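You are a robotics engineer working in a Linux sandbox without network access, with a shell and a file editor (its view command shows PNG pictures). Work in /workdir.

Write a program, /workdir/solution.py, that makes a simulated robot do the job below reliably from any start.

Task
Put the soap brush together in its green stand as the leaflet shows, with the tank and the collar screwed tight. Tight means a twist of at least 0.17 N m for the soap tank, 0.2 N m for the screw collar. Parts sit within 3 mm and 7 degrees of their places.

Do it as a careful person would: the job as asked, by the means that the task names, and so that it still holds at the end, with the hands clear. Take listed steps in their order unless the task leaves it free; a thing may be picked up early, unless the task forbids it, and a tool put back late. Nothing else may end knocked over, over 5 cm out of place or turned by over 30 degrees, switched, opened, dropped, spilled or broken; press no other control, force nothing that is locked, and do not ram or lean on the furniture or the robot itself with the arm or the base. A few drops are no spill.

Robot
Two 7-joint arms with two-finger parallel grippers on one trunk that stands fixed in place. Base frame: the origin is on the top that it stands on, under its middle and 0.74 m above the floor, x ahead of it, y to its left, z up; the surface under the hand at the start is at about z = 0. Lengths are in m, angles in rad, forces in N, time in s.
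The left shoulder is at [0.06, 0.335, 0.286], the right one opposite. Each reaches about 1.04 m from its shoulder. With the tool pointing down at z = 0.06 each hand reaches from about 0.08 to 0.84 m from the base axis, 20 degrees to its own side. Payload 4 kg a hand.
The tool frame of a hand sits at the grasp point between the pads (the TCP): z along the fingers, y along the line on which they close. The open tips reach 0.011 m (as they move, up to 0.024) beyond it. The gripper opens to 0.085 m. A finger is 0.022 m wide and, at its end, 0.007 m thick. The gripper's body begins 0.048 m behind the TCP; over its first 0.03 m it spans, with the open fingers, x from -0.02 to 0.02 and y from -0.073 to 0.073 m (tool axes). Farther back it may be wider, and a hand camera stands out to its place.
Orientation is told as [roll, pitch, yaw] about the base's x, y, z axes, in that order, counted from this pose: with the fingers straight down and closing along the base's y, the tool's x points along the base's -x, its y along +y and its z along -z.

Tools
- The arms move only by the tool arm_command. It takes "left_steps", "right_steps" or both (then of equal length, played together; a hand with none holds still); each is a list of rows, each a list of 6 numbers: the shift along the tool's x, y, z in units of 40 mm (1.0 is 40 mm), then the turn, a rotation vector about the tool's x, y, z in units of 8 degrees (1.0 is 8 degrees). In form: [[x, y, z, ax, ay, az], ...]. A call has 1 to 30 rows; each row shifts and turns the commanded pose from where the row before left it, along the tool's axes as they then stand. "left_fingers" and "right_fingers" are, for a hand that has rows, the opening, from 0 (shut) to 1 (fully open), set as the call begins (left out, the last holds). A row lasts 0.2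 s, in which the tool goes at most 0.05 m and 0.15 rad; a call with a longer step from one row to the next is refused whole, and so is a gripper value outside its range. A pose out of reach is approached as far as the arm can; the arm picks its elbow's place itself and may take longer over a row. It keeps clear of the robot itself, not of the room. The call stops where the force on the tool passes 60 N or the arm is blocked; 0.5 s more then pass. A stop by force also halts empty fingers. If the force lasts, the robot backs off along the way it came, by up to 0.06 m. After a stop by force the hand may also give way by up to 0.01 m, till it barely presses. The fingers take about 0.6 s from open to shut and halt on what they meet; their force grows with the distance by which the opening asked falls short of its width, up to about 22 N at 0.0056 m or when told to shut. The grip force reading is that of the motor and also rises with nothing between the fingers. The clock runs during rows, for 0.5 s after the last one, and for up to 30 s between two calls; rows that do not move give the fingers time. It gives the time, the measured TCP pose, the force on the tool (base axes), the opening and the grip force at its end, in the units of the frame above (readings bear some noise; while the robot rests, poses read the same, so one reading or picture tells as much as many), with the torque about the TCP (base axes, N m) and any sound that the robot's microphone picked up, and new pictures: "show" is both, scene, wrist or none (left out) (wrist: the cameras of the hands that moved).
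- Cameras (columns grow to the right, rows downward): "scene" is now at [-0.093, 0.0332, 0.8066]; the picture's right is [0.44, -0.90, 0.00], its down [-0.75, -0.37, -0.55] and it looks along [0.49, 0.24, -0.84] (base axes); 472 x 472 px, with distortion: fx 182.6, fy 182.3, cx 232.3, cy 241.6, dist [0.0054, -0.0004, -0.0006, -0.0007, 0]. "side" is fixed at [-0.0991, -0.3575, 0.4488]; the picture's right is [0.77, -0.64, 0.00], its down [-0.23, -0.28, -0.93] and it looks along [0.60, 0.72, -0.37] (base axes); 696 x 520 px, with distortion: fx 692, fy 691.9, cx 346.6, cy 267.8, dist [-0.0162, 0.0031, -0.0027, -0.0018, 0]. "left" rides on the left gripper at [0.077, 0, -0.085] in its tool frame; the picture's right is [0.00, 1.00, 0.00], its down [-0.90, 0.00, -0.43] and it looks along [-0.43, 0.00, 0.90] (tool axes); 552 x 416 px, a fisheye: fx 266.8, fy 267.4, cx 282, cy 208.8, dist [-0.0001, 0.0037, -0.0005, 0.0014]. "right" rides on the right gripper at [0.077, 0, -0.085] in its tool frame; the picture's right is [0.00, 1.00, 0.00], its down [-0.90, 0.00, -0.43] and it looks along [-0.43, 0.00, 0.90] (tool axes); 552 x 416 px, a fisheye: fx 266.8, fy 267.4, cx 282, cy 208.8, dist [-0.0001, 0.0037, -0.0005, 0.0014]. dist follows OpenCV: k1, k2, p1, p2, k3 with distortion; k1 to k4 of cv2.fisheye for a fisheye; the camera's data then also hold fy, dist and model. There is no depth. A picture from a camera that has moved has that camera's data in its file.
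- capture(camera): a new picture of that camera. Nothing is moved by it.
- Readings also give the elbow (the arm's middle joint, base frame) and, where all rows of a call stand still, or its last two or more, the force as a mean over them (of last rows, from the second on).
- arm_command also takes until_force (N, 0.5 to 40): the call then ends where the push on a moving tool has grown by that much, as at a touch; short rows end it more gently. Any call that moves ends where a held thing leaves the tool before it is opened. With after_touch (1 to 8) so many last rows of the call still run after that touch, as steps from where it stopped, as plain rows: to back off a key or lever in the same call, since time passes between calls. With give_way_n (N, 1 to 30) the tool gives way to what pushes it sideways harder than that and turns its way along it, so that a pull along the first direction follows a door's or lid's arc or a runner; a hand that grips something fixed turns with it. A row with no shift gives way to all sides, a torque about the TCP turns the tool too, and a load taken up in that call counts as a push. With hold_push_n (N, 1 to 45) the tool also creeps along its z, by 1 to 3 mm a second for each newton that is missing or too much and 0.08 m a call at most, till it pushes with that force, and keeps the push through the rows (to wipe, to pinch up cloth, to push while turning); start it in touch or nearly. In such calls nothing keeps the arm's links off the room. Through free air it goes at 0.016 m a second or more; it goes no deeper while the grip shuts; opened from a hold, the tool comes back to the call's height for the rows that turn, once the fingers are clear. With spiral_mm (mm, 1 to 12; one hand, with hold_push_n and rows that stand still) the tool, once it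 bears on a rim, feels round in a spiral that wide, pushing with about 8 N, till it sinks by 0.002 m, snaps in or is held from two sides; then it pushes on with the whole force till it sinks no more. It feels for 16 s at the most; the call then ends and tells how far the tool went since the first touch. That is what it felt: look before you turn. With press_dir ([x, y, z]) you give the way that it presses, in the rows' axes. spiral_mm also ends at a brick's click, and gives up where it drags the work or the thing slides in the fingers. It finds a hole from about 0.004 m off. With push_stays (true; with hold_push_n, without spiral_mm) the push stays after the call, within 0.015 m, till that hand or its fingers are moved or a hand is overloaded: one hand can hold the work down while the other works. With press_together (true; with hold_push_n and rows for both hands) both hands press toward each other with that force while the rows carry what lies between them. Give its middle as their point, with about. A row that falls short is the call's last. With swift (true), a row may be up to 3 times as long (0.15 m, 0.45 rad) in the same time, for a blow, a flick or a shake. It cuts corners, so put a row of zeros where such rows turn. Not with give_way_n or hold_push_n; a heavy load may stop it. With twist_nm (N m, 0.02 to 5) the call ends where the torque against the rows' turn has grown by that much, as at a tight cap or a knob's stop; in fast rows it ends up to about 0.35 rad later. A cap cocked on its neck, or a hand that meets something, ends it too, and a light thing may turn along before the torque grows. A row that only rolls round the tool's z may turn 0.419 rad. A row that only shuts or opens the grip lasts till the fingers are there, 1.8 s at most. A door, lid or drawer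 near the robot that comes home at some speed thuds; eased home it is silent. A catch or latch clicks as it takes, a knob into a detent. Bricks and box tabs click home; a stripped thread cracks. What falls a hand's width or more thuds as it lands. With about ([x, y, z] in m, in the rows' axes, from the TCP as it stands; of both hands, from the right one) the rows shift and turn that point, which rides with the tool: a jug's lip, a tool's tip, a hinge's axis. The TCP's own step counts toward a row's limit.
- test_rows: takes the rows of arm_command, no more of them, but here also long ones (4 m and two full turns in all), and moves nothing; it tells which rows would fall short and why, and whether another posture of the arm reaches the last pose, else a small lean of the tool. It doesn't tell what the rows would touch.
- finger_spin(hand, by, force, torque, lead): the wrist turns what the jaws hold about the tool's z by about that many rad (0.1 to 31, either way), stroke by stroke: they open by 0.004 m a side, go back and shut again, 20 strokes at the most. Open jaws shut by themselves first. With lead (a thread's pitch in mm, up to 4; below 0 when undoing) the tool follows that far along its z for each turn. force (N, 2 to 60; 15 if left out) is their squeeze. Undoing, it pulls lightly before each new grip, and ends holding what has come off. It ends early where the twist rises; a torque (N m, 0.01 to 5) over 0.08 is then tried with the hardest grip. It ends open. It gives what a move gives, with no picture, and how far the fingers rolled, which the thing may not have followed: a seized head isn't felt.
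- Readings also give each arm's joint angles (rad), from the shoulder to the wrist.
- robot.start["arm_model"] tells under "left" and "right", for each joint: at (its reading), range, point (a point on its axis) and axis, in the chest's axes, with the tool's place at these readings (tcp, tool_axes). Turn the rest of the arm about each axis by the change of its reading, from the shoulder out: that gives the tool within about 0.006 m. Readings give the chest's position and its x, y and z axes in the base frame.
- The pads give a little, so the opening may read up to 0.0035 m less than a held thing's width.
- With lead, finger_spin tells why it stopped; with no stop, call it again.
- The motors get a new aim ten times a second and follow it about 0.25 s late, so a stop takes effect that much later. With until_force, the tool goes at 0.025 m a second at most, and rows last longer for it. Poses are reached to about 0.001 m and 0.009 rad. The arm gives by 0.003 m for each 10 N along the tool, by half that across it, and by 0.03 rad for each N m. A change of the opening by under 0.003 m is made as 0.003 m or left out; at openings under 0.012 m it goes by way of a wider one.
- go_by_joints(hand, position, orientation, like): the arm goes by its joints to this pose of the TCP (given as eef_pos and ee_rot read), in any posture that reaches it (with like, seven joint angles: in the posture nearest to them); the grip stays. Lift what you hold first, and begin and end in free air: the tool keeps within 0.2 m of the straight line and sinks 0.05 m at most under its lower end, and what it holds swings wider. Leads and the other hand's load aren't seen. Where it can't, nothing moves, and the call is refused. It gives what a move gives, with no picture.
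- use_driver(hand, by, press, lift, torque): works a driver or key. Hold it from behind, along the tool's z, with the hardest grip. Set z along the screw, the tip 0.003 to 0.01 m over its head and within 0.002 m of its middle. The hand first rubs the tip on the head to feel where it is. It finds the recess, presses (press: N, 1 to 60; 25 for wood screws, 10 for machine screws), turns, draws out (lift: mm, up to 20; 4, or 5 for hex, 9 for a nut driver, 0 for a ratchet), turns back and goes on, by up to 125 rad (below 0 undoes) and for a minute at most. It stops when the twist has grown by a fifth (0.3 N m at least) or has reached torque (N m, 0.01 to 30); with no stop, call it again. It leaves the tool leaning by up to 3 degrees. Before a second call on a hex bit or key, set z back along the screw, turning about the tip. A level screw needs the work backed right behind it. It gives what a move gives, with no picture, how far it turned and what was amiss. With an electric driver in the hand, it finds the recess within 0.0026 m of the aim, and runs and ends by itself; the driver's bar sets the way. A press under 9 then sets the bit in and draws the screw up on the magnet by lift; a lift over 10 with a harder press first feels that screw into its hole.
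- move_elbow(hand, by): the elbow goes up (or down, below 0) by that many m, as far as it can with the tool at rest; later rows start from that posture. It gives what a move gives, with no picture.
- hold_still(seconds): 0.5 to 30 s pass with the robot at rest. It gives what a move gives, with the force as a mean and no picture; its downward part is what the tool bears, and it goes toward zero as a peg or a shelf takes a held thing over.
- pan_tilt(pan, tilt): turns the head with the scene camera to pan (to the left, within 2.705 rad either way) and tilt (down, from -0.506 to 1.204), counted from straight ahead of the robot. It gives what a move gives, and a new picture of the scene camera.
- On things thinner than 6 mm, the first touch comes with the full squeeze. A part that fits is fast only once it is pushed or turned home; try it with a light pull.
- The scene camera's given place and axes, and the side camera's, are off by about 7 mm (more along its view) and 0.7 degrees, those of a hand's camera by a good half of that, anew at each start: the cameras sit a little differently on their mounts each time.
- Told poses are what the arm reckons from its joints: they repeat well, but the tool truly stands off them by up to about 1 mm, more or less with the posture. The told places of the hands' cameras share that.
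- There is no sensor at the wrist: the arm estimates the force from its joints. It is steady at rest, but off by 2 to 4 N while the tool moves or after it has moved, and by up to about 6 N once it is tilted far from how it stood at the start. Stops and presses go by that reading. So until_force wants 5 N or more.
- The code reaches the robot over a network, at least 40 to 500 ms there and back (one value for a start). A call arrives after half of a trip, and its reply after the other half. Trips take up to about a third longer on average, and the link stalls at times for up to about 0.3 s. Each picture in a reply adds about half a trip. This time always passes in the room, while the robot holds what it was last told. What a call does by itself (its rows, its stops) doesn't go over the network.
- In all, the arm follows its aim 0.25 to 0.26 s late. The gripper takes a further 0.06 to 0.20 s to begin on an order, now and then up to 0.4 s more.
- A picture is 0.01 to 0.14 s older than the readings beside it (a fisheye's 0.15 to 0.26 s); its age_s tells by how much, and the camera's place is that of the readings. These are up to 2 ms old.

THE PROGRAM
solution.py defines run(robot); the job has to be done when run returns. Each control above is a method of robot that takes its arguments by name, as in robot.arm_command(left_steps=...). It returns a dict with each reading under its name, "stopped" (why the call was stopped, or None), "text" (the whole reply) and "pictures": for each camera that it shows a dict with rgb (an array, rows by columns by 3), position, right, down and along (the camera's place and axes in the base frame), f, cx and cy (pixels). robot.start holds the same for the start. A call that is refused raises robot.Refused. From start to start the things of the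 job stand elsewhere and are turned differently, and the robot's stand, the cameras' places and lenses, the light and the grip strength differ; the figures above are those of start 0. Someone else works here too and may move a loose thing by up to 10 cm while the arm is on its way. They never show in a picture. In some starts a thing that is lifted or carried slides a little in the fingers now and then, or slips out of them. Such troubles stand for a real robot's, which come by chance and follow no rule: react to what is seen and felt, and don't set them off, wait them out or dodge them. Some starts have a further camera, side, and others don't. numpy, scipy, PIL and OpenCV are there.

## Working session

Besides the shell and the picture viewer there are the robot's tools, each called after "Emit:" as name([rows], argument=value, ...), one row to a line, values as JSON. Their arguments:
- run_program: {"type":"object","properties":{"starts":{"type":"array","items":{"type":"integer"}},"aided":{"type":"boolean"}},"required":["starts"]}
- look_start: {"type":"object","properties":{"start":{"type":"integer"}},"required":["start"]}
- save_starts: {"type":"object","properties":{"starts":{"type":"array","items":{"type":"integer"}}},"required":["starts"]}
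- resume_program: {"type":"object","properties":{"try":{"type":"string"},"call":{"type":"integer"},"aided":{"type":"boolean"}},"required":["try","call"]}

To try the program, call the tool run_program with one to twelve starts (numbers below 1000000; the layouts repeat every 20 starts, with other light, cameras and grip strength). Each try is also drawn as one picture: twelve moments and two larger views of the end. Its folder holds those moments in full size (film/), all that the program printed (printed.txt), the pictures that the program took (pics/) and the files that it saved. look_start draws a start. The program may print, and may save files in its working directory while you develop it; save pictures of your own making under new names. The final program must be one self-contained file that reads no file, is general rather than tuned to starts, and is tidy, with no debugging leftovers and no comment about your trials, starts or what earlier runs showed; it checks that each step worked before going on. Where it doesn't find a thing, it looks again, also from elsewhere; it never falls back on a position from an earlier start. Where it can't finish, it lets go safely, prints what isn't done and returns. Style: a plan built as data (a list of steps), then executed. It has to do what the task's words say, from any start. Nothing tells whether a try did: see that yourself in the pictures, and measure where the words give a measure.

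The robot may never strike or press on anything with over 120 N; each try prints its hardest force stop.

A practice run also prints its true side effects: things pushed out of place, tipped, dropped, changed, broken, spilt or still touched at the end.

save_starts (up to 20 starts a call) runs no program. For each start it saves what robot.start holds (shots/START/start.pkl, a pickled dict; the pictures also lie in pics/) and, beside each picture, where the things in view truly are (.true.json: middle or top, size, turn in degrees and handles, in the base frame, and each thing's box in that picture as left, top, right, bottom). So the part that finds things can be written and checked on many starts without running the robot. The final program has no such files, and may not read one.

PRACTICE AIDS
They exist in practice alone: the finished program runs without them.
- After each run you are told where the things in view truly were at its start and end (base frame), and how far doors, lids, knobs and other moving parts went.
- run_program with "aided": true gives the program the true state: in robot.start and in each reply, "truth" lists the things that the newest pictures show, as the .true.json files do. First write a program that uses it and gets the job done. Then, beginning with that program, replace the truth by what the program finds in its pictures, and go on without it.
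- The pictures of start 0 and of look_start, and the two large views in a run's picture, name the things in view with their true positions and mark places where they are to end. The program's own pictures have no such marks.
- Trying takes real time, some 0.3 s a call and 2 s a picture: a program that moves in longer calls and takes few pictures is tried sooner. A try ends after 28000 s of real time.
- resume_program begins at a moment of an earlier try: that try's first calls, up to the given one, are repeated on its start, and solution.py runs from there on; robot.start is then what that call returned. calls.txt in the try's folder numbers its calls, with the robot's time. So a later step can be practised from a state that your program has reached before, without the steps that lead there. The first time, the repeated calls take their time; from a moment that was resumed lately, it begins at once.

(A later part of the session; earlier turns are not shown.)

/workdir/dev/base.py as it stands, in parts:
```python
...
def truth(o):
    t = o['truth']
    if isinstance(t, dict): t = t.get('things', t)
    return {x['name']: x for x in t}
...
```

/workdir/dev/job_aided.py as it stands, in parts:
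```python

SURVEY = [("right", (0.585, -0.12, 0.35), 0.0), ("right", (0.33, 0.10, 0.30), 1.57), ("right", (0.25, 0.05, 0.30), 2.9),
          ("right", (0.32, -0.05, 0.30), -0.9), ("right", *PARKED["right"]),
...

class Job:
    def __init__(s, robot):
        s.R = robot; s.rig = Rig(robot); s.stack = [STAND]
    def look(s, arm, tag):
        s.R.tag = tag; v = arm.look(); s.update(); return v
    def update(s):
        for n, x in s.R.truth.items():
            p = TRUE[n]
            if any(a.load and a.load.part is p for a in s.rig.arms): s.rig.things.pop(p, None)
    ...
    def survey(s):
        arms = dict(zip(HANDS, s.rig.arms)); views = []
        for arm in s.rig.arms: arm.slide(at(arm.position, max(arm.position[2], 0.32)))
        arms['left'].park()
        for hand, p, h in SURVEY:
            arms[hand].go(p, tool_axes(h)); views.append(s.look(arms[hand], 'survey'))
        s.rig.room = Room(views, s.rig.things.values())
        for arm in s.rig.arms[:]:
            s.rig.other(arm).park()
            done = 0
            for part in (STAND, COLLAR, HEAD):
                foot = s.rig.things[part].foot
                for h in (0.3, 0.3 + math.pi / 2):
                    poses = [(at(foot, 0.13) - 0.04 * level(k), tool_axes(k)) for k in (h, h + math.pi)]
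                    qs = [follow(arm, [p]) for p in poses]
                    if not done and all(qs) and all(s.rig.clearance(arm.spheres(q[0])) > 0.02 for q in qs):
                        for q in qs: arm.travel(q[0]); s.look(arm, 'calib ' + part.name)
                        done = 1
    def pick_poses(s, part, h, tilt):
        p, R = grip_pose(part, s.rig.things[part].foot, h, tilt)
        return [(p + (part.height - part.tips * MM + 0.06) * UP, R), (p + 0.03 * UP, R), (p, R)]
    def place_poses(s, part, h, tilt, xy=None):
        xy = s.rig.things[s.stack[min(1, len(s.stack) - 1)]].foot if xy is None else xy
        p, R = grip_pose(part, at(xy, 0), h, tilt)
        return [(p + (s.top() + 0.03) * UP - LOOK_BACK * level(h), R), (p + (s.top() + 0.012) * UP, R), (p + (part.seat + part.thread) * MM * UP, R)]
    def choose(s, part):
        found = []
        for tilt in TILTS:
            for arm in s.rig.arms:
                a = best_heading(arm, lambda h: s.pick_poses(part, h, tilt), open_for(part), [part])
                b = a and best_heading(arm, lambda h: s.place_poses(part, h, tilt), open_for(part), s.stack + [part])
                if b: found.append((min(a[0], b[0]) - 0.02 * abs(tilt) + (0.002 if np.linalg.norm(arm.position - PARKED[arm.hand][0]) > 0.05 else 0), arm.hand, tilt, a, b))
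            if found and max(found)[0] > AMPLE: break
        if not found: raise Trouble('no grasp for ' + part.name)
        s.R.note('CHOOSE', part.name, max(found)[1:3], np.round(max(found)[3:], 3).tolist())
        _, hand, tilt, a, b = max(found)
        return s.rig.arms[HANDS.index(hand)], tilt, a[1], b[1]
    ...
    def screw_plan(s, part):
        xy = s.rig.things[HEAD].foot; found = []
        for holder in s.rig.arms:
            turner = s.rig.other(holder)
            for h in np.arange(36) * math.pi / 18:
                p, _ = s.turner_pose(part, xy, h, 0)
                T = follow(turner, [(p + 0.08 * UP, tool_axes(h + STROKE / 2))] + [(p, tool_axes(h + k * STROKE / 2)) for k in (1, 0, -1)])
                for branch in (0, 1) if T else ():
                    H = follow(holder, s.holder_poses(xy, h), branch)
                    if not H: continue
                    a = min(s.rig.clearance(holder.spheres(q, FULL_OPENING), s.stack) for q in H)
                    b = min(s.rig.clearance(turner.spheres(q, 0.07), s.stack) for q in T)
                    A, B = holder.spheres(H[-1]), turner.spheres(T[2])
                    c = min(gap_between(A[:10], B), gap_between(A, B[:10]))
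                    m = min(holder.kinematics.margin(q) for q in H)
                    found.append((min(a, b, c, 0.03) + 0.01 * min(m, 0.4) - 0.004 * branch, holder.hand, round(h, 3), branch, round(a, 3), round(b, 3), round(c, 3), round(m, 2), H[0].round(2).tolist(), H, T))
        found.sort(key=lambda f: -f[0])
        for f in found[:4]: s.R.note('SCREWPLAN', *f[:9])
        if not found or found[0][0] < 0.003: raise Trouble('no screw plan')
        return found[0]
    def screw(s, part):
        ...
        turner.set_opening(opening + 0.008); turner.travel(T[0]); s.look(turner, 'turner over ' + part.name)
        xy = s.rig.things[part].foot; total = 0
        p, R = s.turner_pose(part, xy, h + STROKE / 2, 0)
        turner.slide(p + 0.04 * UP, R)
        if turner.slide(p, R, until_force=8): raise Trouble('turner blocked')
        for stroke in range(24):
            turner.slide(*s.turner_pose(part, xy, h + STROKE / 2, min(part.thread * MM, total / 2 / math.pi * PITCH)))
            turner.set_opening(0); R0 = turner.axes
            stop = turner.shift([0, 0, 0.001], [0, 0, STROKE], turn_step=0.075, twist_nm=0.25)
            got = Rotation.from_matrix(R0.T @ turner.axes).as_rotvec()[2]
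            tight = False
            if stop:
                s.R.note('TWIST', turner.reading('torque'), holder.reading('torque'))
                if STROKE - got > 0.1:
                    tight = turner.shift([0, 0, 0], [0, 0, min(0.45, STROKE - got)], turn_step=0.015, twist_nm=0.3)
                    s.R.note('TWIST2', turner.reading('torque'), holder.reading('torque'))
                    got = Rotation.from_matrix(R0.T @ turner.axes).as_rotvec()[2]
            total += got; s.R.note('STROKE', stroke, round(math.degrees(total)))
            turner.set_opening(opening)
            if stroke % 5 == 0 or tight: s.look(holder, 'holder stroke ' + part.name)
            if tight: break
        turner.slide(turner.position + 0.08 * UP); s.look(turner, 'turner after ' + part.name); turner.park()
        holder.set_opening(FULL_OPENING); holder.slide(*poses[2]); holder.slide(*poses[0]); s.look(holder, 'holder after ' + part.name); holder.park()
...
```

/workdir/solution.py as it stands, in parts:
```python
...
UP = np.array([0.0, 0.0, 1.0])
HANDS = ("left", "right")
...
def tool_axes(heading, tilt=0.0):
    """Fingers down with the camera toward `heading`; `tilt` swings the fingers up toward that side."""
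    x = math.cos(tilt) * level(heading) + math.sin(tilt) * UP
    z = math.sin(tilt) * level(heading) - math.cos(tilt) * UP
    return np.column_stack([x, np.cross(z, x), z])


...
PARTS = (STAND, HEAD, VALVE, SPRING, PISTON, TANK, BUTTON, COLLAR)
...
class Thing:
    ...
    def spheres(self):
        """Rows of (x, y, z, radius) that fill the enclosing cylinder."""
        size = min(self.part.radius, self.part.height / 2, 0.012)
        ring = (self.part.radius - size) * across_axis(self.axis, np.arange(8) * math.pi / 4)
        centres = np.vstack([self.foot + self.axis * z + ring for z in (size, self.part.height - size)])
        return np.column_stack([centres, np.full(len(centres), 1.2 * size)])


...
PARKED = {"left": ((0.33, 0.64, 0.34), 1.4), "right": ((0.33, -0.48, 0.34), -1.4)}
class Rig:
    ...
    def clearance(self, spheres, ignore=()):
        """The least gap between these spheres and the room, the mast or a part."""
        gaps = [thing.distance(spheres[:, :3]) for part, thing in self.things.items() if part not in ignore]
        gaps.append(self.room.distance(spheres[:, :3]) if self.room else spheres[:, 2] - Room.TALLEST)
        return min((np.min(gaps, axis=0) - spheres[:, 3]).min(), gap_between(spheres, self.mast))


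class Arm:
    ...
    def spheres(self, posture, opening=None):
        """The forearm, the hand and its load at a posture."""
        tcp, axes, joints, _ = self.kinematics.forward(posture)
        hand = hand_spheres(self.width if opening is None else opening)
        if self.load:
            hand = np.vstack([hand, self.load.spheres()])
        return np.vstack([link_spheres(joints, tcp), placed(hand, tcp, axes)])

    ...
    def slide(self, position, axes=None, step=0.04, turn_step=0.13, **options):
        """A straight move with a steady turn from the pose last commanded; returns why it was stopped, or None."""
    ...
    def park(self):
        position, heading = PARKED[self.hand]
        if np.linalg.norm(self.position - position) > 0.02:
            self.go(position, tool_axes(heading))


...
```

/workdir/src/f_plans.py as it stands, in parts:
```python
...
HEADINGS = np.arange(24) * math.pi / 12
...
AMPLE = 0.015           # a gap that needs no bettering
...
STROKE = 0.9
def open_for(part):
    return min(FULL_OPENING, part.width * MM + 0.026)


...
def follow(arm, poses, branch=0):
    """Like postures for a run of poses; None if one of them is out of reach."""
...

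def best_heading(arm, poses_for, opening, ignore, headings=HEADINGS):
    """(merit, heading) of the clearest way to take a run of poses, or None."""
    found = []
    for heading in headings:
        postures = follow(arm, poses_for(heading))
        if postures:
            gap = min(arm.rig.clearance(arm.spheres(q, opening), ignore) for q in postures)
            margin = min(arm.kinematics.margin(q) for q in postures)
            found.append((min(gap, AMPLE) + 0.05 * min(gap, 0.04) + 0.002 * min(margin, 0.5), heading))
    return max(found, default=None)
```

```bash
cd /workdir && cat > dev/recorder.py <<'E'


# ---- development only: records calls and pictures, and replays them on a resume
import pickle, time as _time, os as _os
TRUE = dict(zip(["brush stand","bristle head","soap valve","pump spring","pump piston","soap tank","pump button","screw collar"], PARTS))
def _pack(o):
    return {**o, 'pictures': {c: {**p, 'rgb': cv2.imencode('.png', p['rgb'])[1].tobytes()} for c, p in (o.get('pictures') or {}).items()}}
def _unpack(o):
    return {**o, 'pictures': {c: {**p, 'rgb': cv2.imdecode(np.frombuffer(p['rgb'], np.uint8), -1)} for c, p in o['pictures'].items()}}
def _records(path):
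    with open(path, 'rb') as f:
        while True:
            try: yield pickle.load(f)
            except EOFError: return
class Recorder:
    def __init__(s, robot, replay=None):
        s.r = robot; s.start = robot.start; s.Refused = robot.Refused; s.n = 0; s.t0 = _time.time()
        s.log = open('log.txt', 'w', buffering=1); s.out = open('replies.pkl', 'wb'); s.truth = {}; s.tag = ''; s.seen = {}; s.old = []
        if replay or s.start.get('time_s') != 0:
            run, call = replay or open('/workdir/dev/resume.txt').read().split()
            s.old = [x for x in _records('/workdir/runs/%s/replies.pkl' % run) if x['n'] <= int(call)]
            s.start = _unpack(s.old.pop(0)['reply'])
        s.last = s.start; s.note_truth(s.start)
        pickle.dump(dict(n=0, name='start', reply=_pack(s.start)), s.out)
    def note(s, *a): print(*a, file=s.log)
    def note_truth(s, o):
        for x in o.get('truth') or []:
            if x['name'] in TRUE: s.truth[x['name']] = x
    def changes(s):
        out = []
        for n, x in s.truth.items():
            now = (*[round(v * 1000) for v in x['centre']], round(x['yaw']), x['tilt'])
            if s.seen.get(n) != now: out.append('%s%s' % (n.split()[1], str(now).replace(' ', ''))); s.seen[n] = now
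        return ' '.join(out)
    def __getattr__(s, name):
        def call(**k):
            s.n += 1
            try:
                if s.old:
                    x = s.old.pop(0); assert x['name'] == name, ('replay differs', s.n, name, x['name'])
                    if x['reply'] is None: raise s.Refused('replayed')
                    o = _unpack(x['reply'])
                else: o = getattr(s.r, name)(**k)
            except s.Refused as e:
                pickle.dump(dict(n=s.n, name=name, args=k, reply=None), s.out); s.note(s.n, name, 'REFUSED', e); raise
            s.note_truth(o)
            if 'time_s' in o: s.last = o
            pickle.dump(dict(n=s.n, name=name, args=k, tag=s.tag, reply=_pack(o), truth=dict(s.truth), readings={a: b for a, b in s.last.items() if a.startswith(HANDS)}), s.out); s.out.flush()
            if name == 'capture': s.note(s.n, 'PIC', k['camera'], s.tag, 'wall %.0f' % (_time.time() - s.t0), s.changes())
            elif 'time_s' in o:
                h = k.get('hand') or ('left' if 'left_steps' in k else 'right')
                opts = ' '.join('%s=%.3g' % (a.split('_')[-1], b) for a, b in k.items() if isinstance(b, (int, float)))
                extra = [l for l in o['text'].split('\n') if l and not l.startswith(('stopped', 'left_', 'right_', 'chest', 'head', 'time', 'left joints', 'right joints'))]
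                s.note(s.n, 't%.0f' % o['time_s'], name[:3], h[0], len(k.get(h + '_steps', ())), opts, *np.round(np.array(o[h + '_eef_pos']) * 1000, 1), 'r', *o[h + '_ee_rot'], 'F', *o[h + '_wrist_force'], 'Tz', o[h + '_torque'][2], 'w', o[h + '_width'], o[h + '_finger_force'], 'q3', o[h + '_joint angles'][2], ('STOP ' + o['stopped'][8:].split('; the commanded')[0].replace('the force on the tool changed by as much as was asked', 'force')) if o['stopped'] else '', extra or '', s.changes())
            return o
        return call
E
python3 - <<'E'
s=open('/workdir/src/f_plans.py').read()
i=s.index('def best_heading')
s=s[:i]+'''def ways(arm, poses_for, opening, ignore):
    """(merit, heading, wrist roll) for each heading at which the arm can take a run of poses."""
    found = []
    for heading in HEADINGS:
        postures = follow(arm, poses_for(heading))
        if postures:
            gap = min(arm.rig.clearance(arm.spheres(q, opening), ignore) for q in postures)
            margin = min(arm.kinematics.margin(q) for q in postures)
            found.append((min(gap, AMPLE) + 0.05 * min(gap, 0.04) + 0.002 * min(margin, 0.5), heading, postures[0][6]))
    return found
'''
open('/workdir/src/f_plans.py','w').write(s)
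s=open('/workdir/dev/job_aided.py').read()
i=s.index('SURVEY = ['); j=s.index('class Job')
s=s[:i]+'''SURVEY = [("left", (0.33, 0.36, 0.32), 1.9), ("left", *PARKED["left"]),
          ("right", (0.25, 0.05, 0.30), 2.9), ("right", (0.33, 0.10, 0.30), 1.57), ("right", (0.585, -0.12, 0.35), 0.0),
          ("right", (0.32, -0.05, 0.30), -0.9), ("right", *PARKED["right"]),
          ("left", (0.585, 0.36, 0.35), 0.0), ("left", (0.585, 0.10, 0.35), 0.0), ("left", (0.33, 0.17, 0.30), -1.57)]

'''+s[j:]
s=s.replace("        arms['left'].park()\n","")
i=s.index('        for arm in s.rig.arms[:]:'); j=s.index('    def pick_poses')
s=s[:i]+s[j:]
s=s.replace('''                a = best_heading(arm, lambda h: s.pick_poses(part, h, tilt), open_for(part), [part])
                b = a and best_heading(arm, lambda h: s.place_poses(part, h, tilt), open_for(part), s.stack + [part])
                if b: found.append((min(a[0], b[0]) - 0.02 * abs(tilt) + (0.002 if np.linalg.norm(arm.position - PARKED[arm.hand][0]) > 0.05 else 0), arm.hand, tilt, a, b))
''','''                A = ways(arm, lambda h: s.pick_poses(part, h, tilt), open_for(part), [part])
                B = A and ways(arm, lambda h: s.place_poses(part, h, tilt), open_for(part), s.stack + [part])
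                bonus = (0.002 if np.linalg.norm(arm.position - PARKED[arm.hand][0]) > 0.05 else 0) - 0.02 * abs(tilt)
                found += [(min(a[0], b[0]) + bonus - 0.0005 * (abs(a[2] - arm.joints[6]) + 2 * abs(a[2] - b[2])), arm.hand, tilt, a, b) for a in A for b in B]
''')
s=s.replace("stop = turner.shift([0, 0, 0.001], [0, 0, STROKE], turn_step=0.075, twist_nm=0.25)","stop = turner.slide(turner.aim[0] - 0.001 * UP, tool_axes(h - STROKE / 2), turn_step=0.075, twist_nm=0.25)")
s=s.replace("tight = turner.shift([0, 0, 0], [0, 0, min(0.45, STROKE - got)], turn_step=0.015, twist_nm=0.3)","tight = turner.slide(turner.aim[0], tool_axes(h + STROKE / 2 - min(STROKE, got + 0.45)), turn_step=0.015, twist_nm=0.3)")
s=s.replace("0.01 * min(m, 0.4) - 0.004 * branch","0.01 * min(m, 0.4) - 0.001 * np.abs(H[0] - holder.joints)[[4, 6]].max()")
s=s.replace("if found and max(found)[0] > AMPLE","if found and max(found)[0] > AMPLE - 0.002")
open('/workdir/dev/job_aided.py','w').write(s)
E
cat src/[a-f]_*.py dev/recorder.py dev/job_aided.py > solution.py; python3 -c "import solution"
```

```text
(no output)
```

Emit:
run_program(starts=[3,1,2,7], aided=true)

```text
start 3: the program ran to its end; ended at 648 s after 381 calls; force stops 0; side effects: none; picture: runs/026_start3/film.png
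truly, at the start (base frame, m): brush stand middle [0.364, 0.137, 0.011], turned 129.0 degrees; bristle head middle [0.482, 0.302, 0.019], turned 69.0 degrees; soap valve middle [0.367, 0.303, 0.013], turned -83.0 degrees; pump spring middle [0.269, 0.08, 0.013], turned -114.0 degrees; pump piston middle [0.243, 0.19, 0.014], turned -60.0 degrees; pump button middle [0.443, -0.129, 0.01], turned -62.0 degrees; soap tank middle [0.271, 0.006, 0.026], turned 73.0 degrees; screw collar middle [0.491, 0.196, 0.007], turned 78.0 degrees; caddy divider middle [0.328, -0.193, 0.081], turned 0.0 degrees; olive slice middle [0.411, 0.51, 0.021], turned -90.0 degrees; salami slice middle [0.329, 0.51, 0.021], turned -90.0 degrees; serving board middle [0.429, 0.51, 0.005], turned -90.0 degrees; leaflet middle [0.637, 0.11, 0.133], turned -90.0 degrees; plate hoop middle [0.328, -0.223, 0.052], turned -90.0 degrees; garlic dip middle [0.494, 0.545, 0.024], turned -90.0 degrees; pesto dip middle [0.534, 0.475, 0.024], turned -90.0 degrees
truly, at the end (base frame, m): brush stand middle [0.365, 0.136, 0.011], turned 129.0 degrees; bristle head middle [0.365, 0.137, 0.025], turned 32.0 degrees; soap valve middle [0.365, 0.137, 0.047], turned -102.0 degrees; pump spring middle [0.365, 0.138, 0.063], turned -100.0 degrees; pump piston middle [0.365, 0.137, 0.08], turned -79.0 degrees; pump button middle [0.364, 0.137, 0.096], turned -34.0 degrees; soap tank middle [0.365, 0.137, 0.06], turned 84.0 degrees; screw collar middle [0.365, 0.137, 0.086], turned 73.0 degrees; plate hoop middle [0.328, -0.373, 0.052], turned -90.0 degrees; plate hoop middle [0.328, -0.343, 0.052], turned -90.0 degrees; plate hoop middle [0.328, -0.313, 0.052], turned -90.0 degrees; plate hoop middle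 [0.328, -0.283, 0.052], turned -90.0 degrees; salami slice middle [0.329, 0.51, 0.021], turned -90.0 degrees; drainer base middle [0.373, -0.575, 0.016], turned -90.0 degrees; olive slice middle [0.411, 0.51, 0.021], turned -90.0 degrees; plate hoop middle [0.328, -0.253, 0.052], turned -90.0 degrees
done

start 1: the program ran to its end; ended at 417 s after 239 calls; force stops 1, the hardest at 69 N; side effects: sb button is still touched; picture: runs/026_start1/film.png
truly, at the start (base frame, m): brush stand middle [0.356, 0.03, 0.011], turned 89.0 degrees; bristle head middle [0.363, 0.286, 0.019], turned 152.0 degrees; soap valve middle [0.434, 0.127, 0.013], turned -74.0 degrees; pump spring middle [0.233, 0.137, 0.013], turned -22.0 degrees; pump piston middle [0.391, 0.127, 0.014], turned 34.0 degrees; pump button middle [0.264, 0.062, 0.01], turned -56.0 degrees; soap tank middle [0.199, -0.014, 0.026], turned 46.0 degrees; screw collar middle [0.397, -0.071, 0.007], turned -70.0 degrees; caddy divider middle [0.328, -0.193, 0.081], turned 0.0 degrees; plate hoop middle [0.328, -0.223, 0.052], turned -90.0 degrees; plate hoop middle [0.328, -0.253, 0.052], turned -90.0 degrees; plate hoop middle [0.328, -0.283, 0.052], turned -90.0 degrees; leaflet middle [0.611, 0.09, 0.133], turned -89.0 degrees; plate hoop middle [0.328, -0.313, 0.052], turned -90.0 degrees; short rail middle [0.458, -0.285, 0.005], turned -90.0 degrees; short rail middle [0.51, -0.285, 0.005], turned -90.0 degrees
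truly, at the end (base frame, m): brush stand middle [0.355, 0.03, 0.011], turned 89.0 degrees; bristle head middle [0.355, 0.03, 0.025], turned 121.0 degrees; soap valve middle [0.356, 0.03, 0.047], turned -92.0 degrees; pump spring middle [0.355, 0.03, 0.063], turned -19.0 degrees; pump piston middle [0.355, 0.03, 0.08], turned 25.0 degrees; pump button middle [0.423, -0.063, 0.193], turned -45.0 degrees; soap tank middle [0.355, 0.03, 0.06], turned 81.0 degrees; screw collar middle [0.397, -0.071, 0.007], turned -70.0 degrees; caddy divider middle [0.328, -0.193, 0.081], turned 0.0 degrees; plate hoop middle [0.328, -0.223, 0.052], turned -90.0 degrees; plate hoop middle [0.328, -0.253, 0.052], turned -90.0 degrees; leaflet middle [0.611, 0.09, 0.133], turned -89.0 degrees; plate hoop middle [0.328, -0.283, 0.052], turned -90.0 degrees; plate hoop middle [0.328, -0.373, 0.052], turned -90.0 degrees; plate hoop middle [0.328, -0.313, 0.052], turned -90.0 degrees; hoop holder middle [0.328, -0.283, 0.026], turned -90.0 degrees
TROUBLE it found no way there; nothing moved

start 2: the program ran to its end; ended at 206 s after 135 calls; force stops 0; side effects: none; picture: runs/026_start2/film.png
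truly, at the start (base frame, m): brush stand middle [0.22, 0.286, 0.011], turned 130.0 degrees; bristle head middle [0.313, 0.113, 0.019], turned 70.0 degrees; soap valve middle [0.326, 0.222, 0.013], turned 168.0 degrees; pump spring middle [0.458, 0.253, 0.013], turned 158.0 degrees; pump piston middle [0.358, 0.029, 0.014], turned 142.0 degrees; pump button middle [0.228, 0.045, 0.01], turned 50.0 degrees; soap tank middle [0.418, 0.143, 0.026], turned -173.0 degrees; screw collar middle [0.245, -0.106, 0.007], turned -90.0 degrees; olive slice middle [0.411, 0.51, 0.021], turned -90.0 degrees; salami slice middle [0.329, 0.51, 0.021], turned -90.0 degrees; serving board middle [0.429, 0.51, 0.005], turned -90.0 degrees; garlic dip middle [0.494, 0.545, 0.024], turned -90.0 degrees; pesto dip middle [0.534, 0.475, 0.024], turned -90.0 degrees; caddy divider middle [0.328, -0.193, 0.081], turned 0.0 degrees; leaflet middle [0.633, 0.114, 0.133], turned -90.0 degrees; plate hoop middle [0.328, -0.223, 0.052], turned -90.0 degrees
truly, at the end (base frame, m): brush stand middle [0.22, 0.286, 0.011], turned 130.0 degrees; bristle head middle [0.221, 0.287, 0.025], turned 85.0 degrees; soap valve middle [0.222, 0.287, 0.047], turned -178.0 degrees; pump spring middle [0.222, 0.288, 0.063], turned -173.0 degrees; pump piston middle [0.222, 0.288, 0.08], turned 171.0 degrees; pump button middle [0.228, 0.045, 0.01], turned 50.0 degrees; soap tank middle [0.221, 0.287, 0.066], turned -142.0 degrees; screw collar middle [0.245, -0.106, 0.007], turned -90.0 degrees; plate hoop middle [0.328, -0.373, 0.052], turned -90.0 degrees; plate hoop middle [0.328, -0.343, 0.052], turned -90.0 degrees; plate hoop middle [0.328, -0.313, 0.052], turned -90.0 degrees; plate hoop middle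 [0.328, -0.283, 0.052], turned -90.0 degrees; salami slice middle [0.329, 0.51, 0.021], turned -90.0 degrees; drainer base middle [0.373, -0.575, 0.016], turned -90.0 degrees; olive slice middle [0.411, 0.51, 0.021], turned -90.0 degrees; plate hoop middle [0.328, -0.253, 0.052], turned -90.0 degrees
TROUBLE no clear way for the left arm

start 7: the program ran to its end; ended at 712 s after 381 calls; force stops 2, the hardest at 65 N; side effects: none; picture: runs/026_start7/film.png
truly, at the start (base frame, m): brush stand middle [0.151, 0.018, 0.011], turned -176.0 degrees; bristle head middle [0.362, 0.094, 0.019], turned 46.0 degrees; soap valve middle [0.322, 0.285, 0.013], turned -150.0 degrees; pump spring middle [0.448, 0.138, 0.013], turned -73.0 degrees; pump piston middle [0.36, 0.258, 0.014], turned -84.0 degrees; pump button middle [0.277, -0.026, 0.01], turned 101.0 degrees; soap tank middle [0.416, -0.012, 0.026], turned -8.0 degrees; screw collar middle [0.368, 0.187, 0.007], turned -66.0 degrees; caddy divider middle [0.328, -0.193, 0.081], turned 0.0 degrees; pesto dip middle [0.534, 0.475, 0.024], turned -90.0 degrees; olive slice middle [0.411, 0.51, 0.021], turned -90.0 degrees; plate hoop middle [0.328, -0.223, 0.052], turned -90.0 degrees; garlic dip middle [0.494, 0.545, 0.024], turned -90.0 degrees; serving board middle [0.429, 0.51, 0.005], turned -90.0 degrees; leaflet middle [0.599, 0.064, 0.133], turned -84.0 degrees; plate hoop middle [0.328, -0.253, 0.052], turned -90.0 degrees
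truly, at the end (base frame, m): brush stand middle [0.15, 0.019, 0.011], turned -176.0 degrees; bristle head middle [0.15, 0.02, 0.025], turned 12.0 degrees; soap valve middle [0.15, 0.02, 0.047], turned 148.0 degrees; pump spring middle [0.149, 0.02, 0.063], turned -119.0 degrees; pump piston middle [0.149, 0.02, 0.08], turned -148.0 degrees; pump button middle [0.15, 0.02, 0.096], turned 83.0 degrees; soap tank middle [0.15, 0.02, 0.06], turned -38.0 degrees; screw collar middle [0.15, 0.02, 0.086], turned -135.0 degrees; plate hoop middle [0.328, -0.373, 0.052], turned -90.0 degrees; plate hoop middle [0.328, -0.343, 0.052], turned -90.0 degrees; plate hoop middle [0.328, -0.313, 0.052], turned -90.0 degrees; plate hoop middle [0.328, -0.283, 0.052], turned -90.0 degrees; drainer base middle [0.373, -0.575, 0.016], turned -90.0 degrees; plate hoop middle [0.328, -0.253, 0.052], turned -90.0 degrees; long rail middle [0.226, -0.41, 0.005], turned -90.0 degrees; plate hoop middle [0.328, -0.223, 0.052], turned -90.0 degrees
done
```

```bash
cd /workdir; for d in runs/026*; do echo == $d; grep -E "^[A-Z]" $d/log.txt | grep -v -E "^(INHAND|RESULT|SCREWPLAN|STROKE|CHOOSE)" | cut -c1-180; grep PIC $d/log.txt | tail -1; done
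```

```text
== runs/026_start1
SEAT bristle head [0.5]
SEAT soap valve [-0.3]
SEAT pump spring [0.1]
SEAT pump piston [-0.5]
SEAT soap tank [0.2]
TWIST [-0.06  0.01  0.01] [-0.15 -0.18 -0.3 ]
TWIST2 [ 0.   -0.05  0.08] [-0.13 -0.2  -0.36]
TWIST [ 0.23  0.01 -0.15] [-0.05 -0.1  -0.03]
TWIST [ 0.03  0.08 -0.23] [-0.07 -0.22 -0.04]
TWIST2 [ 0.11 -0.05  0.1 ] [-0.12 -0.19 -0.28]
SCREWED soap tank 720 {'name': 'soap tank', 'centre': [0.355, 0.03, 0.06], 'size': [0.052, 0.052, 0.052], 'yaw': 81.0, 'tilt': 0, 'foot_top_z': [0.034, 0.086]}
TROUBLE it found no way there; nothing moved
239 PIC right trouble wall 764 button(423,-63,193,-45,34)
== runs/026_start2
SEAT bristle head [-0.0]
SEAT soap valve [0.0]
SEAT pump spring [-0.6]
SEAT pump piston [-0.5]
SEAT soap tank [0.6]
TROUBLE no clear way for the left arm
135 PIC right trouble wall 300 
== runs/026_start3
SEAT bristle head [-0.1]
SEAT soap valve [-1.3]
SEAT pump spring [-0.3]
SLID pump piston
SEAT pump piston [0.6]
SEAT soap tank [0.1]
TWIST [0.38 0.17 0.03] [0.78 0.41 0.09]
TWIST2 [0.28 0.08 0.25] [ 0.67  0.4  -0.17]
TWIST [ 0.06 -0.06  0.  ] [0.76 0.58 0.02]
TWIST2 [-0.28  0.07  0.14] [ 0.73  0.6  -0.17]
TWIST [0.15 0.07 0.11] [ 0.39  0.35 -0.08]
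TWIST2 [0.2  0.07 0.09] [ 0.58  0.34 -0.41]
TWIST [0.22 0.03 0.11] [ 0.6   0.38 -0.36]
TWIST2 [ 0.23 -0.07  0.22] [ 0.62  0.48 -0.47]
TWIST [-0.11 -0.09  0.  ] [ 0.81  0.4  -0.23]
TWIST2 [ 0.   -0.17  0.14] [ 0.81  0.35 -0.46]
SCREWED soap tank 712 {'name': 'soap tank', 'centre': [0.364, 0.136, 0.06], 'size': [0.052, 0.052, 0.052], 'yaw': 86.0, 'tilt': 0, 'foot_top_z': [0.034, 0.086]}
SEAT pump button [0.2]
SEAT screw collar [-0.3]
TWIST [0.1  0.17 0.08] [ 0.8   0.47 -0.25]
TWIST2 [0.22 0.09 0.09] [ 0.76  0.42 -0.29]
TWIST [0.2  0.29 0.12] [ 0.7   0.32 -0.29]
TWIST2 [ 0.24  0.   -0.03] [ 0.82  0.38 -0.34]
TWIST [-0.01  0.07 -0.01] [ 0.72  0.41 -0.11]
TWIST2 [ 0.05 -0.11  0.23] [ 0.89  0.51 -0.26]
SCREWED screw collar 724 {'name': 'screw collar', 'centre': [0.365, 0.137, 0.086], 'size': [0.044, 0.044, 0.014], 'yaw': 73.0, 'tilt': 0, 'foot_top_z': [0.079, 0.093]}
376 PIC right holder after screw collar wall 1741 
== runs/026_start7
SEAT bristle head [0.1]
SEAT soap valve [0.5]
SEAT pump spring [-0.6]
SEAT pump piston [-0.4]
SEAT soap tank [0.2]
TWIST [-0.03 -0.3   0.15] [ 0.59 -0.17 -0.45]
TWIST2 [-0.01 -0.08  0.04] [ 0.47 -0.14 -0.69]
TWIST [ 0.1  -0.06  0.1 ] [ 0.49 -0.36 -0.54]
TWIST2 [-0.09 -0.03  0.28] [ 0.47 -0.16 -0.9 ]
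TWIST [-0.05 -0.22 -0.25] [ 0.54 -0.34 -0.15]
TWIST2 [-0.04 -0.12  0.03] [ 0.59 -0.31 -0.52]
SCREWED soap tank 721 {'name': 'soap tank', 'centre': [0.15, 0.02, 0.06], 'size': [0.052, 0.052, 0.052], 'yaw': -36.0, 'tilt': 0, 'foot_top_z': [0.034, 0.086]}
SEAT pump button [0.1]
SEAT screw collar [-0.3]
TWIST [-0.15 -0.4   0.02] [ 0.37 -0.47 -0.53]
TWIST [-0.23 -0.36  0.08] [ 0.36 -0.55 -0.51]
TWIST2 [ 0.06 -0.28  0.09] [ 0.37 -0.53 -0.6 ]
TWIST [-0.01 -0.19 -0.24] [ 0.49 -0.47 -0.53]
TWIST2 [ 0.   -0.26 -0.05] [ 0.59 -0.33 -0.51]
SCREWED screw collar 729 {'name': 'screw collar', 'centre': [0.15, 0.02, 0.086], 'size': [0.044, 0.044, 0.014], 'yaw': -135.0, 'tilt': 0, 'foot_top_z': [0.079, 0.093]}
376 PIC left holder after screw collar wall 1643 
```

```bash
cd /workdir && for s in 1 7; do echo == $s; grep -B4 -A2 -E "STOP.*(passed|60|blocked|limit)" runs/026_start$s/log.txt | cut -c1-260; grep SCREWPLAN runs/026_start$s/log.txt | cut -c1-150|head -1; done; grep -B6 REFUSED runs/026_start1/log.txt | cut -c1-200; grep INHAND runs/026_start3/log.txt | grep piston; grep SCREWPLAN runs/026_start2/log.txt; tail -8 runs/026_start2/log.txt | cut -c1-200
```

```text
== 1
STROKE 12 664
202 t357 arm r 2 fingers=0.748 356.2 29.7 84.9 r 0.004 0.004 -2.716 F 1.2 -0.2 0.8 Tz -0.07 w 0.064 0.0 q3 0.216   valve(356,30,47,-90,0) piston(355,29,80,27,0)
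203 t359 arm r 7  356.2 30.8 84.7 r 0.004 -0.002 -1.813 F -0.2 -2.0 0.6 Tz 0.09 w 0.064 0.1 q3 -0.047   
204 t361 arm r 2 fingers=0 355.5 30.6 84.5 r 0.003 -0.001 -1.817 F -0.1 -1.4 1.2 Tz 0.07 w 0.0512 23.7 q3 -0.045   
205 t364 arm r 12 nm=0.25 356.1 29.8 83.9 r 0.003 -0.001 -2.686 F 0.2 -1.3 1.0 Tz -0.15 w 0.0512 24.1 q3 0.202 STOP in row 12 (right hand): the torque grew by the amount asked  valve(355,30,47,-90,0) piston(354,29,80,27,0) tank(355,30,60,84,0)
TWIST [ 0.23  0.01 -0.15] [-0.05 -0.1  -0.03]
STROKE 13 714
206 t366 arm r 2 fingers=0.748 356.1 29.8 83.9 r 0.003 -0.002 -2.677 F -0.6 -1.5 0.5 Tz 0.05 w 0.0636 0.0 q3 0.201   head(355,30,25,122,0) valve(355,30,47,-91,0) spring(355,29,63,-18,0) piston(354,29,80,26,0) tank(355,30,60,83,0)
207 t368 arm r 7  355.8 29.6 87.0 r 0.002 -0.003 -1.812 F -0.2 -0.6 0.8 Tz -0.03 w 0.0636 0.0 q3 -0.051   tank(355,30,60,84,0)
208 t371 arm r 2 fingers=0 355.4 29.9 86.8 r -0.002 -0.005 -1.814 F -3.0 -0.5 1.5 Tz -0.03 w 0.0516 23.3 q3 -0.051   valve(356,30,47,-91,0) spring(355,30,63,-18,0) piston(355,29,80,26,0)
209 t372 arm r 12 nm=0.25 355.4 30.0 86.8 r -0.002 -0.003 -1.899 F -0.9 -0.3 1.7 Tz -0.23 w 0.0512 22.8 q3 -0.031 STOP in row 3 (right hand): the torque grew by the amount asked  spring(355,29,63,-18,0) tank(355,30,60,82,0)
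TWIST [ 0.03  0.08 -0.23] [-0.07 -0.22 -0.04]
210 t374 arm r 30 nm=0.3 355.6 30.4 86.8 r -0.002 -0.002 -1.925 F -0.1 -1.0 0.9 Tz 0.1 w 0.0512 22.8 q3 -0.024 STOP in row 4 (right hand): the torque grew by the amount asked  head(355,30,25,121,0) valve(356,30,47,-92,0) spring(355,30,63,-19,0) piston(355,29,8
TWIST2 [ 0.11 -0.05  0.1 ] [-0.12 -0.19 -0.28]
STROKE 14 720
--
220 t388 arm l 3  339.3 12.0 147.0 r 0.002 1.182 -2.293 F -1.2 -0.8 -1.1 Tz -0.18 w 0.0852 0.1 q3 -0.024   
221 PIC left holder after soap tank wall 715 
222 t391 go_ l 0  339.4 11.9 340.6 r -0.002 1.18 -2.299 F -1.4 -0.1 0.2 Tz -0.17 w 0.0852 0.1 q3 -0.045   
223 t394 go_ l 0  628.2 19.4 389.5 r 1.031 0.805 -1.573 F -1.4 -0.8 -1.6 Tz -0.15 w 0.0852 0.1 q3 -0.023   
224 t396 go_ l 0  741.4 45.6 450.8 r 1.279 0.635 -1.679 F -8.9 4.5 -2.2 Tz -0.19 w 0.0824 0.0 q3 -0.026 STOP (left hand): the force on the tool passed its limit at 69 N (the readings are from after the stop) ['stops so far: 1, the hardest at 69 N'] 
SCREWED soap tank 720 {'name': 'soap tank', 'centre': [0.355, 0.03, 0.06], 'size': [0.052, 0.052, 0.052], 'yaw': 81.0, 'tilt': 0, 'foot_top_z': [0.034, 0.086]}
CHOOSE pump button ('left', 0.0) [[0.017, 5.236, 0.131], [0.018, 5.498, -0.006]]
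SCREWPLAN 0.026149334164650186 left 0.873 1 0.025 0.062 0.037 0.41 [1.39, 1.0, 0.0, 1.48, -2.35, -1.64, 0.49]
== 7
STROKE 12 665
208 t369 arm r 2 fingers=0.748 150.4 20.2 85.2 r -0.002 -0.002 0.252 F 0.1 1.9 -0.9 Tz -0.04 w 0.064 0.0 q3 -0.07   valve(150,20,47,152,0) spring(150,19,63,-115,0) tank(150,20,61,20,0)
209 t371 arm r 7  149.8 19.3 83.7 r -0.002 0.004 1.147 F -1.8 -1.3 1.4 Tz -0.11 w 0.064 0.6 q3 -0.328   
210 t373 arm r 2 fingers=0 150.2 19.8 85.4 r -0.002 0.002 1.148 F -1.7 -1.3 5.2 Tz -0.02 w 0.052 31.1 q3 -0.332   spring(150,20,63,-116,0)
211 t377 arm r 13 nm=0.25 150.2 20.0 85.1 r -0.005 0.002 0.515 F -0.5 -1.2 2.1 Tz 0.1 w 0.052 31.3 q3 -0.152 STOP in row 10 (right hand): the torque grew by the amount asked  tank(150,20,60,-16,0)
TWIST [ 0.1  -0.06  0.1 ] [ 0.49 -0.36 -0.54]
212 t384 arm r 18 nm=0.3 149.8 19.9 85.0 r -0.004 -0.002 0.262 F 0.3 -0.3 1.2 Tz 0.28 w 0.052 31.2 q3 -0.089   head(150,20,25,15,0) valve(150,20,47,151,0) piston(150,20,80,-146,0) tank(150,20,60,-31,0)
--
STROKE 13 716
213 t385 arm r 2 fingers=0.748 149.8 19.9 85.0 r -0.002 -0.002 0.251 F 0.3 -0.2 1.3 Tz -0.01 w 0.064 0.0 q3 -0.087   head(150,20,25,16,0) valve(150,20,47,152,0) piston(150,20,80,-145,0) tank(150,20,60,-30,0)
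214 t387 arm r 7  150.5 20.4 87.1 r 0.002 0.002 1.15 F -2.5 1.2 -0.1 Tz 0.0 w 0.064 0.1 q3 -0.349   
215 t389 arm r 2 fingers=0 150.8 20.2 87.0 r 0.002 0.002 1.149 F -2.5 1.2 0.2 Tz -0.01 w 0.0515 31.8 q3 -0.349   
216 t390 arm r 13 nm=0.25 150.9 20.2 87.0 r 0.002 0.002 1.113 F -1.6 -0.2 0.9 Tz -0.25 w 0.0515 31.6 q3 -0.346 STOP in row 2 (right hand): the torque grew by the amount asked  head(150,20,25,15,0) tank(150,20,60,-32,0)
TWIST [-0.05 -0.22 -0.25] [ 0.54 -0.34 -0.15]
217 t392 arm r 30 nm=0.3 150.3 20.2 87.0 r 0.002 0.002 1.061 F -0.4 -0.2 0.1 Tz 0.03 w 0.0515 31.3 q3 -0.333 STOP in row 6 (right hand): the torque grew by the amount asked  valve(150,20,47,151,0) spring(149,20,63,-117,0) piston(149,20,80,-146,0) tank(150,20,6
TWIST2 [-0.04 -0.12  0.03] [ 0.59 -0.31 -0.52]
STROKE 14 721
--
230 t418 go_ l 0  167.7 34.9 340.1 r -0.007 1.18 0.674 F 1.1 -1.6 2.4 Tz -0.57 w 0.0851 0.1 q3 -0.075   
231 t421 go_ l 0  495.3 27.7 345.5 r -0.66 0.938 1.04 F 0.6 -0.5 2.5 Tz -0.36 w 0.0851 0.1 q3 -0.031   
232 t424 go_ l 0  717.2 301.0 403.4 r -0.869 0.911 1.86 F 1.7 0.3 -1.4 Tz -0.36 w 0.0851 0.0 q3 -0.016   
233 t426 go_ l 0  677.8 579.4 406.6 r -0.642 0.902 2.916 F 14.9 -52.6 -18.5 Tz 1.35 w 0.0776 0.1 q3 0.099   
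234 t428 go_ l 0  678.7 579.9 404.4 r -0.646 0.915 2.944 F -1.4 -5.3 -14.5 Tz 0.14 w 0.0835 0.0 q3 0.206 STOP (left hand): the force on the tool passed its limit at 65 N (the readings are from after the stop) ['stops so far: 1, the hardest at 65 N'] 
SCREWED soap tank 721 {'name': 'soap tank', 'centre': [0.15, 0.02, 0.06], 'size': [0.052, 0.052, 0.052], 'yaw': -36.0, 'tilt': 0, 'foot_top_z': [0.034, 0.086]}
CHOOSE pump button ('left', 0.0) [[0.018, 6.021, -0.758], [0.017, 5.76, -0.854]]
--
STROKE 13 721
360 t669 arm r 2 fingers=0.653 150.9 20.2 101.1 r 0.004 -0.002 0.248 F -1.2 0.2 1.5 Tz 0.1 w 0.056 0.1 q3 0.0  ['stops so far: 1, the hardest at 65 N'] head(150,20,25,14,0) valve(150,20,47,149,0) piston(150,20,80,-147,0) tank(150,20,60,-36,0)
361 t672 arm r 7  150.3 19.5 101.9 r -0.002 0.0 1.152 F -1.8 0.0 1.9 Tz 0.03 w 0.056 0.0 q3 -0.227  ['stops so far: 1, the hardest at 65 N'] 
362 t674 arm r 2 fingers=0 150.4 20.0 102.0 r -0.003 0.002 1.148 F -1.7 -0.1 2.0 Tz 0.05 w 0.0432 31.4 q3 -0.223  ['stops so far: 1, the hardest at 65 N'] spring(150,20,63,-118,0)
363 t675 arm r 13 nm=0.25 150.3 20.2 102.0 r -0.004 0.002 1.035 F -1.4 -0.4 -0.4 Tz -0.24 w 0.0432 31.9 q3 -0.201 STOP in row 3 (right hand): the torque grew by the amount asked ['stops so far: 1, the hardest at 65 N'] head(150,20,25,13,0) spring(149,20,63,-11
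TWIST [-0.01 -0.19 -0.24] [ 0.49 -0.47 -0.53]
364 t677 arm r 30 nm=0.3 150.4 20.4 101.9 r -0.005 0.002 1.011 F -1.4 0.1 -0.6 Tz -0.05 w 0.0432 31.5 q3 -0.197 STOP in row 4 (right hand): the torque grew by the amount asked ['stops so far: 1, the hardest at 65 N'] spring(149,20,63,-119,0) button(150,20,96,8
TWIST2 [ 0.   -0.26 -0.05] [ 0.59 -0.33 -0.51]
STROKE 14 729
--
377 t702 go_ l 0  166.7 35.2 340.0 r 0.0 1.183 0.679 F 2.0 -1.3 1.2 Tz -0.5 w 0.0851 0.0 q3 -0.072  ['stops so far: 1, the hardest at 65 N'] 
378 t705 go_ l 0  495.1 29.4 345.1 r -0.665 0.936 1.037 F 1.7 -0.4 0.1 Tz -0.38 w 0.0851 0.0 q3 -0.03  ['stops so far: 1, the hardest at 65 N'] 
379 t708 go_ l 0  717.0 302.5 403.2 r -0.874 0.904 1.859 F 2.6 0.9 -1.0 Tz -0.42 w 0.0851 0.0 q3 -0.024  ['stops so far: 1, the hardest at 65 N'] 
380 t710 go_ l 0  676.3 580.1 405.8 r -0.641 0.897 2.924 F 16.5 -52.7 -17.4 Tz 1.55 w 0.0781 0.1 q3 0.096  ['stops so far: 1, the hardest at 65 N'] 
381 t712 go_ l 0  676.6 580.1 403.6 r -0.649 0.906 2.944 F 2.1 -1.4 -11.7 Tz -0.25 w 0.084 0.2 q3 0.185 STOP (left hand): the force on the tool passed its limit at 64 N (the readings are from after the stop) ['stops so far: 2, the hardest at 65 N'] 
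SCREWED screw collar 729 {'name': 'screw collar', 'centre': [0.15, 0.02, 0.086], 'size': [0.044, 0.044, 0.014], 'yaw': -135.0, 'tilt': 0, 'foot_top_z': [0.079, 0.093]}
SCREWPLAN 0.016334829018095978 left 3.84 0 0.043 0.015 0.052 0.33 [0.33, 0.82, 0.0, 2.2, 2.16, -1.26, -0.11]
INHAND gripped pump button [-0.5  0.9  0. ] 0 0.0204
233 t410 arm l 2  264.7 62.3 105.6 r 0.0 -0.002 2.099 F 0.7 -1.7 -1.3 Tz -0.14 w 0.0204 3.5 q3 -1.042  ['stops so far: 1, the hardest at 69 N'] button(265,62,85,-56,0)
234 PIC left lifted pump button wall 749 button(264,61,85,-56,0)
INHAND lifted pump button [0.4 1.9 0.2] 0 0.0204
235 t413 go_ l 0  264.2 62.9 169.6 r -0.002 0.0 2.098 F 1.7 -0.4 -1.3 Tz -0.08 w 0.0204 4.3 q3 -1.098  ['stops so far: 1, the hardest at 69 N'] button(265,62,150,-56,0)
236 t416 go_ l 0  414.2 -55.5 209.5 r -0.091 0.58 2.283 F -0.5 -0.6 -1.2 Tz 0.1 w 0.0204 3.8 q3 -0.771  ['stops so far: 1, the hardest at 69 N'] button(424,-63,193,-45,34)
237 go_by_joints REFUSED it found no way there; nothing moved
INHAND gripped pump piston [ 0. -0.  0.] 0 0.0188
INHAND lifted pump piston [-0.1  0.2 -0. ] 0 0.0188
INHAND aside pump piston [ 0.3 -0.4 -1.9] 0 0.0188
INHAND over pump piston [ 0.1  0.7 -1.9] 0 0.0188
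INHAND seated pump piston [-0.3  0.2 -1.6] 0 0.0188
SCREWPLAN 0.028739940142882496 left 2.094 0 0.064 0.031 0.039 0.16 [0.78, 0.88, 0.0, 1.87, -2.89, -1.56, 0.1]
SCREWPLAN 0.022886770910047045 left 2.269 0 0.06 0.025 0.052 0.11 [0.66, 0.89, 0.0, 1.83, -2.94, -1.6, 0.09]
SCREWPLAN 0.019004816030585122 left 2.443 0 0.045 0.021 0.052 0.05 [0.55, 0.9, 0.0, 1.79, -3.0, -1.63, 0.07]
SCREWPLAN 0.016345528193668517 left 1.92 0 0.061 0.04 0.017 0.21 [0.9, 0.87, 0.0, 1.93, -2.84, -1.52, 0.11]
SCREWPLAN 0.016345528193668517 left 1.92 0 0.061 0.04 0.017 0.21 [0.9, 0.87, 0.0, 1.93, -2.84, -1.52, 0.11]
130 t198 go_ r 0  473.4 24.3 285.1 r -0.002 0.003 2.506 F 0.4 1.1 -1.3 Tz 0.07 w 0.0675 0.0 q3 0.007   
131 t200 go_ r 0  489.6 -287.3 329.4 r 0.0 -0.002 2.117 F -0.2 0.9 -0.6 Tz -0.06 w 0.0675 0.1 q3 0.019   
132 t203 go_ r 0  329.8 -480.1 340.0 r -0.003 -0.002 1.738 F 0.2 2.0 -0.7 Tz 0.11 w 0.0675 0.0 q3 0.099   
133 t204 arm l 2 fingers=1 329.8 639.7 339.9 r 0.002 0.002 -1.738 F -0.2 -0.7 -0.1 Tz -0.02 w 0.0851 0.1 q3 0.016   
TROUBLE no clear way for the left arm
134 PIC left trouble wall 299 
135 PIC right trouble wall 300 
```

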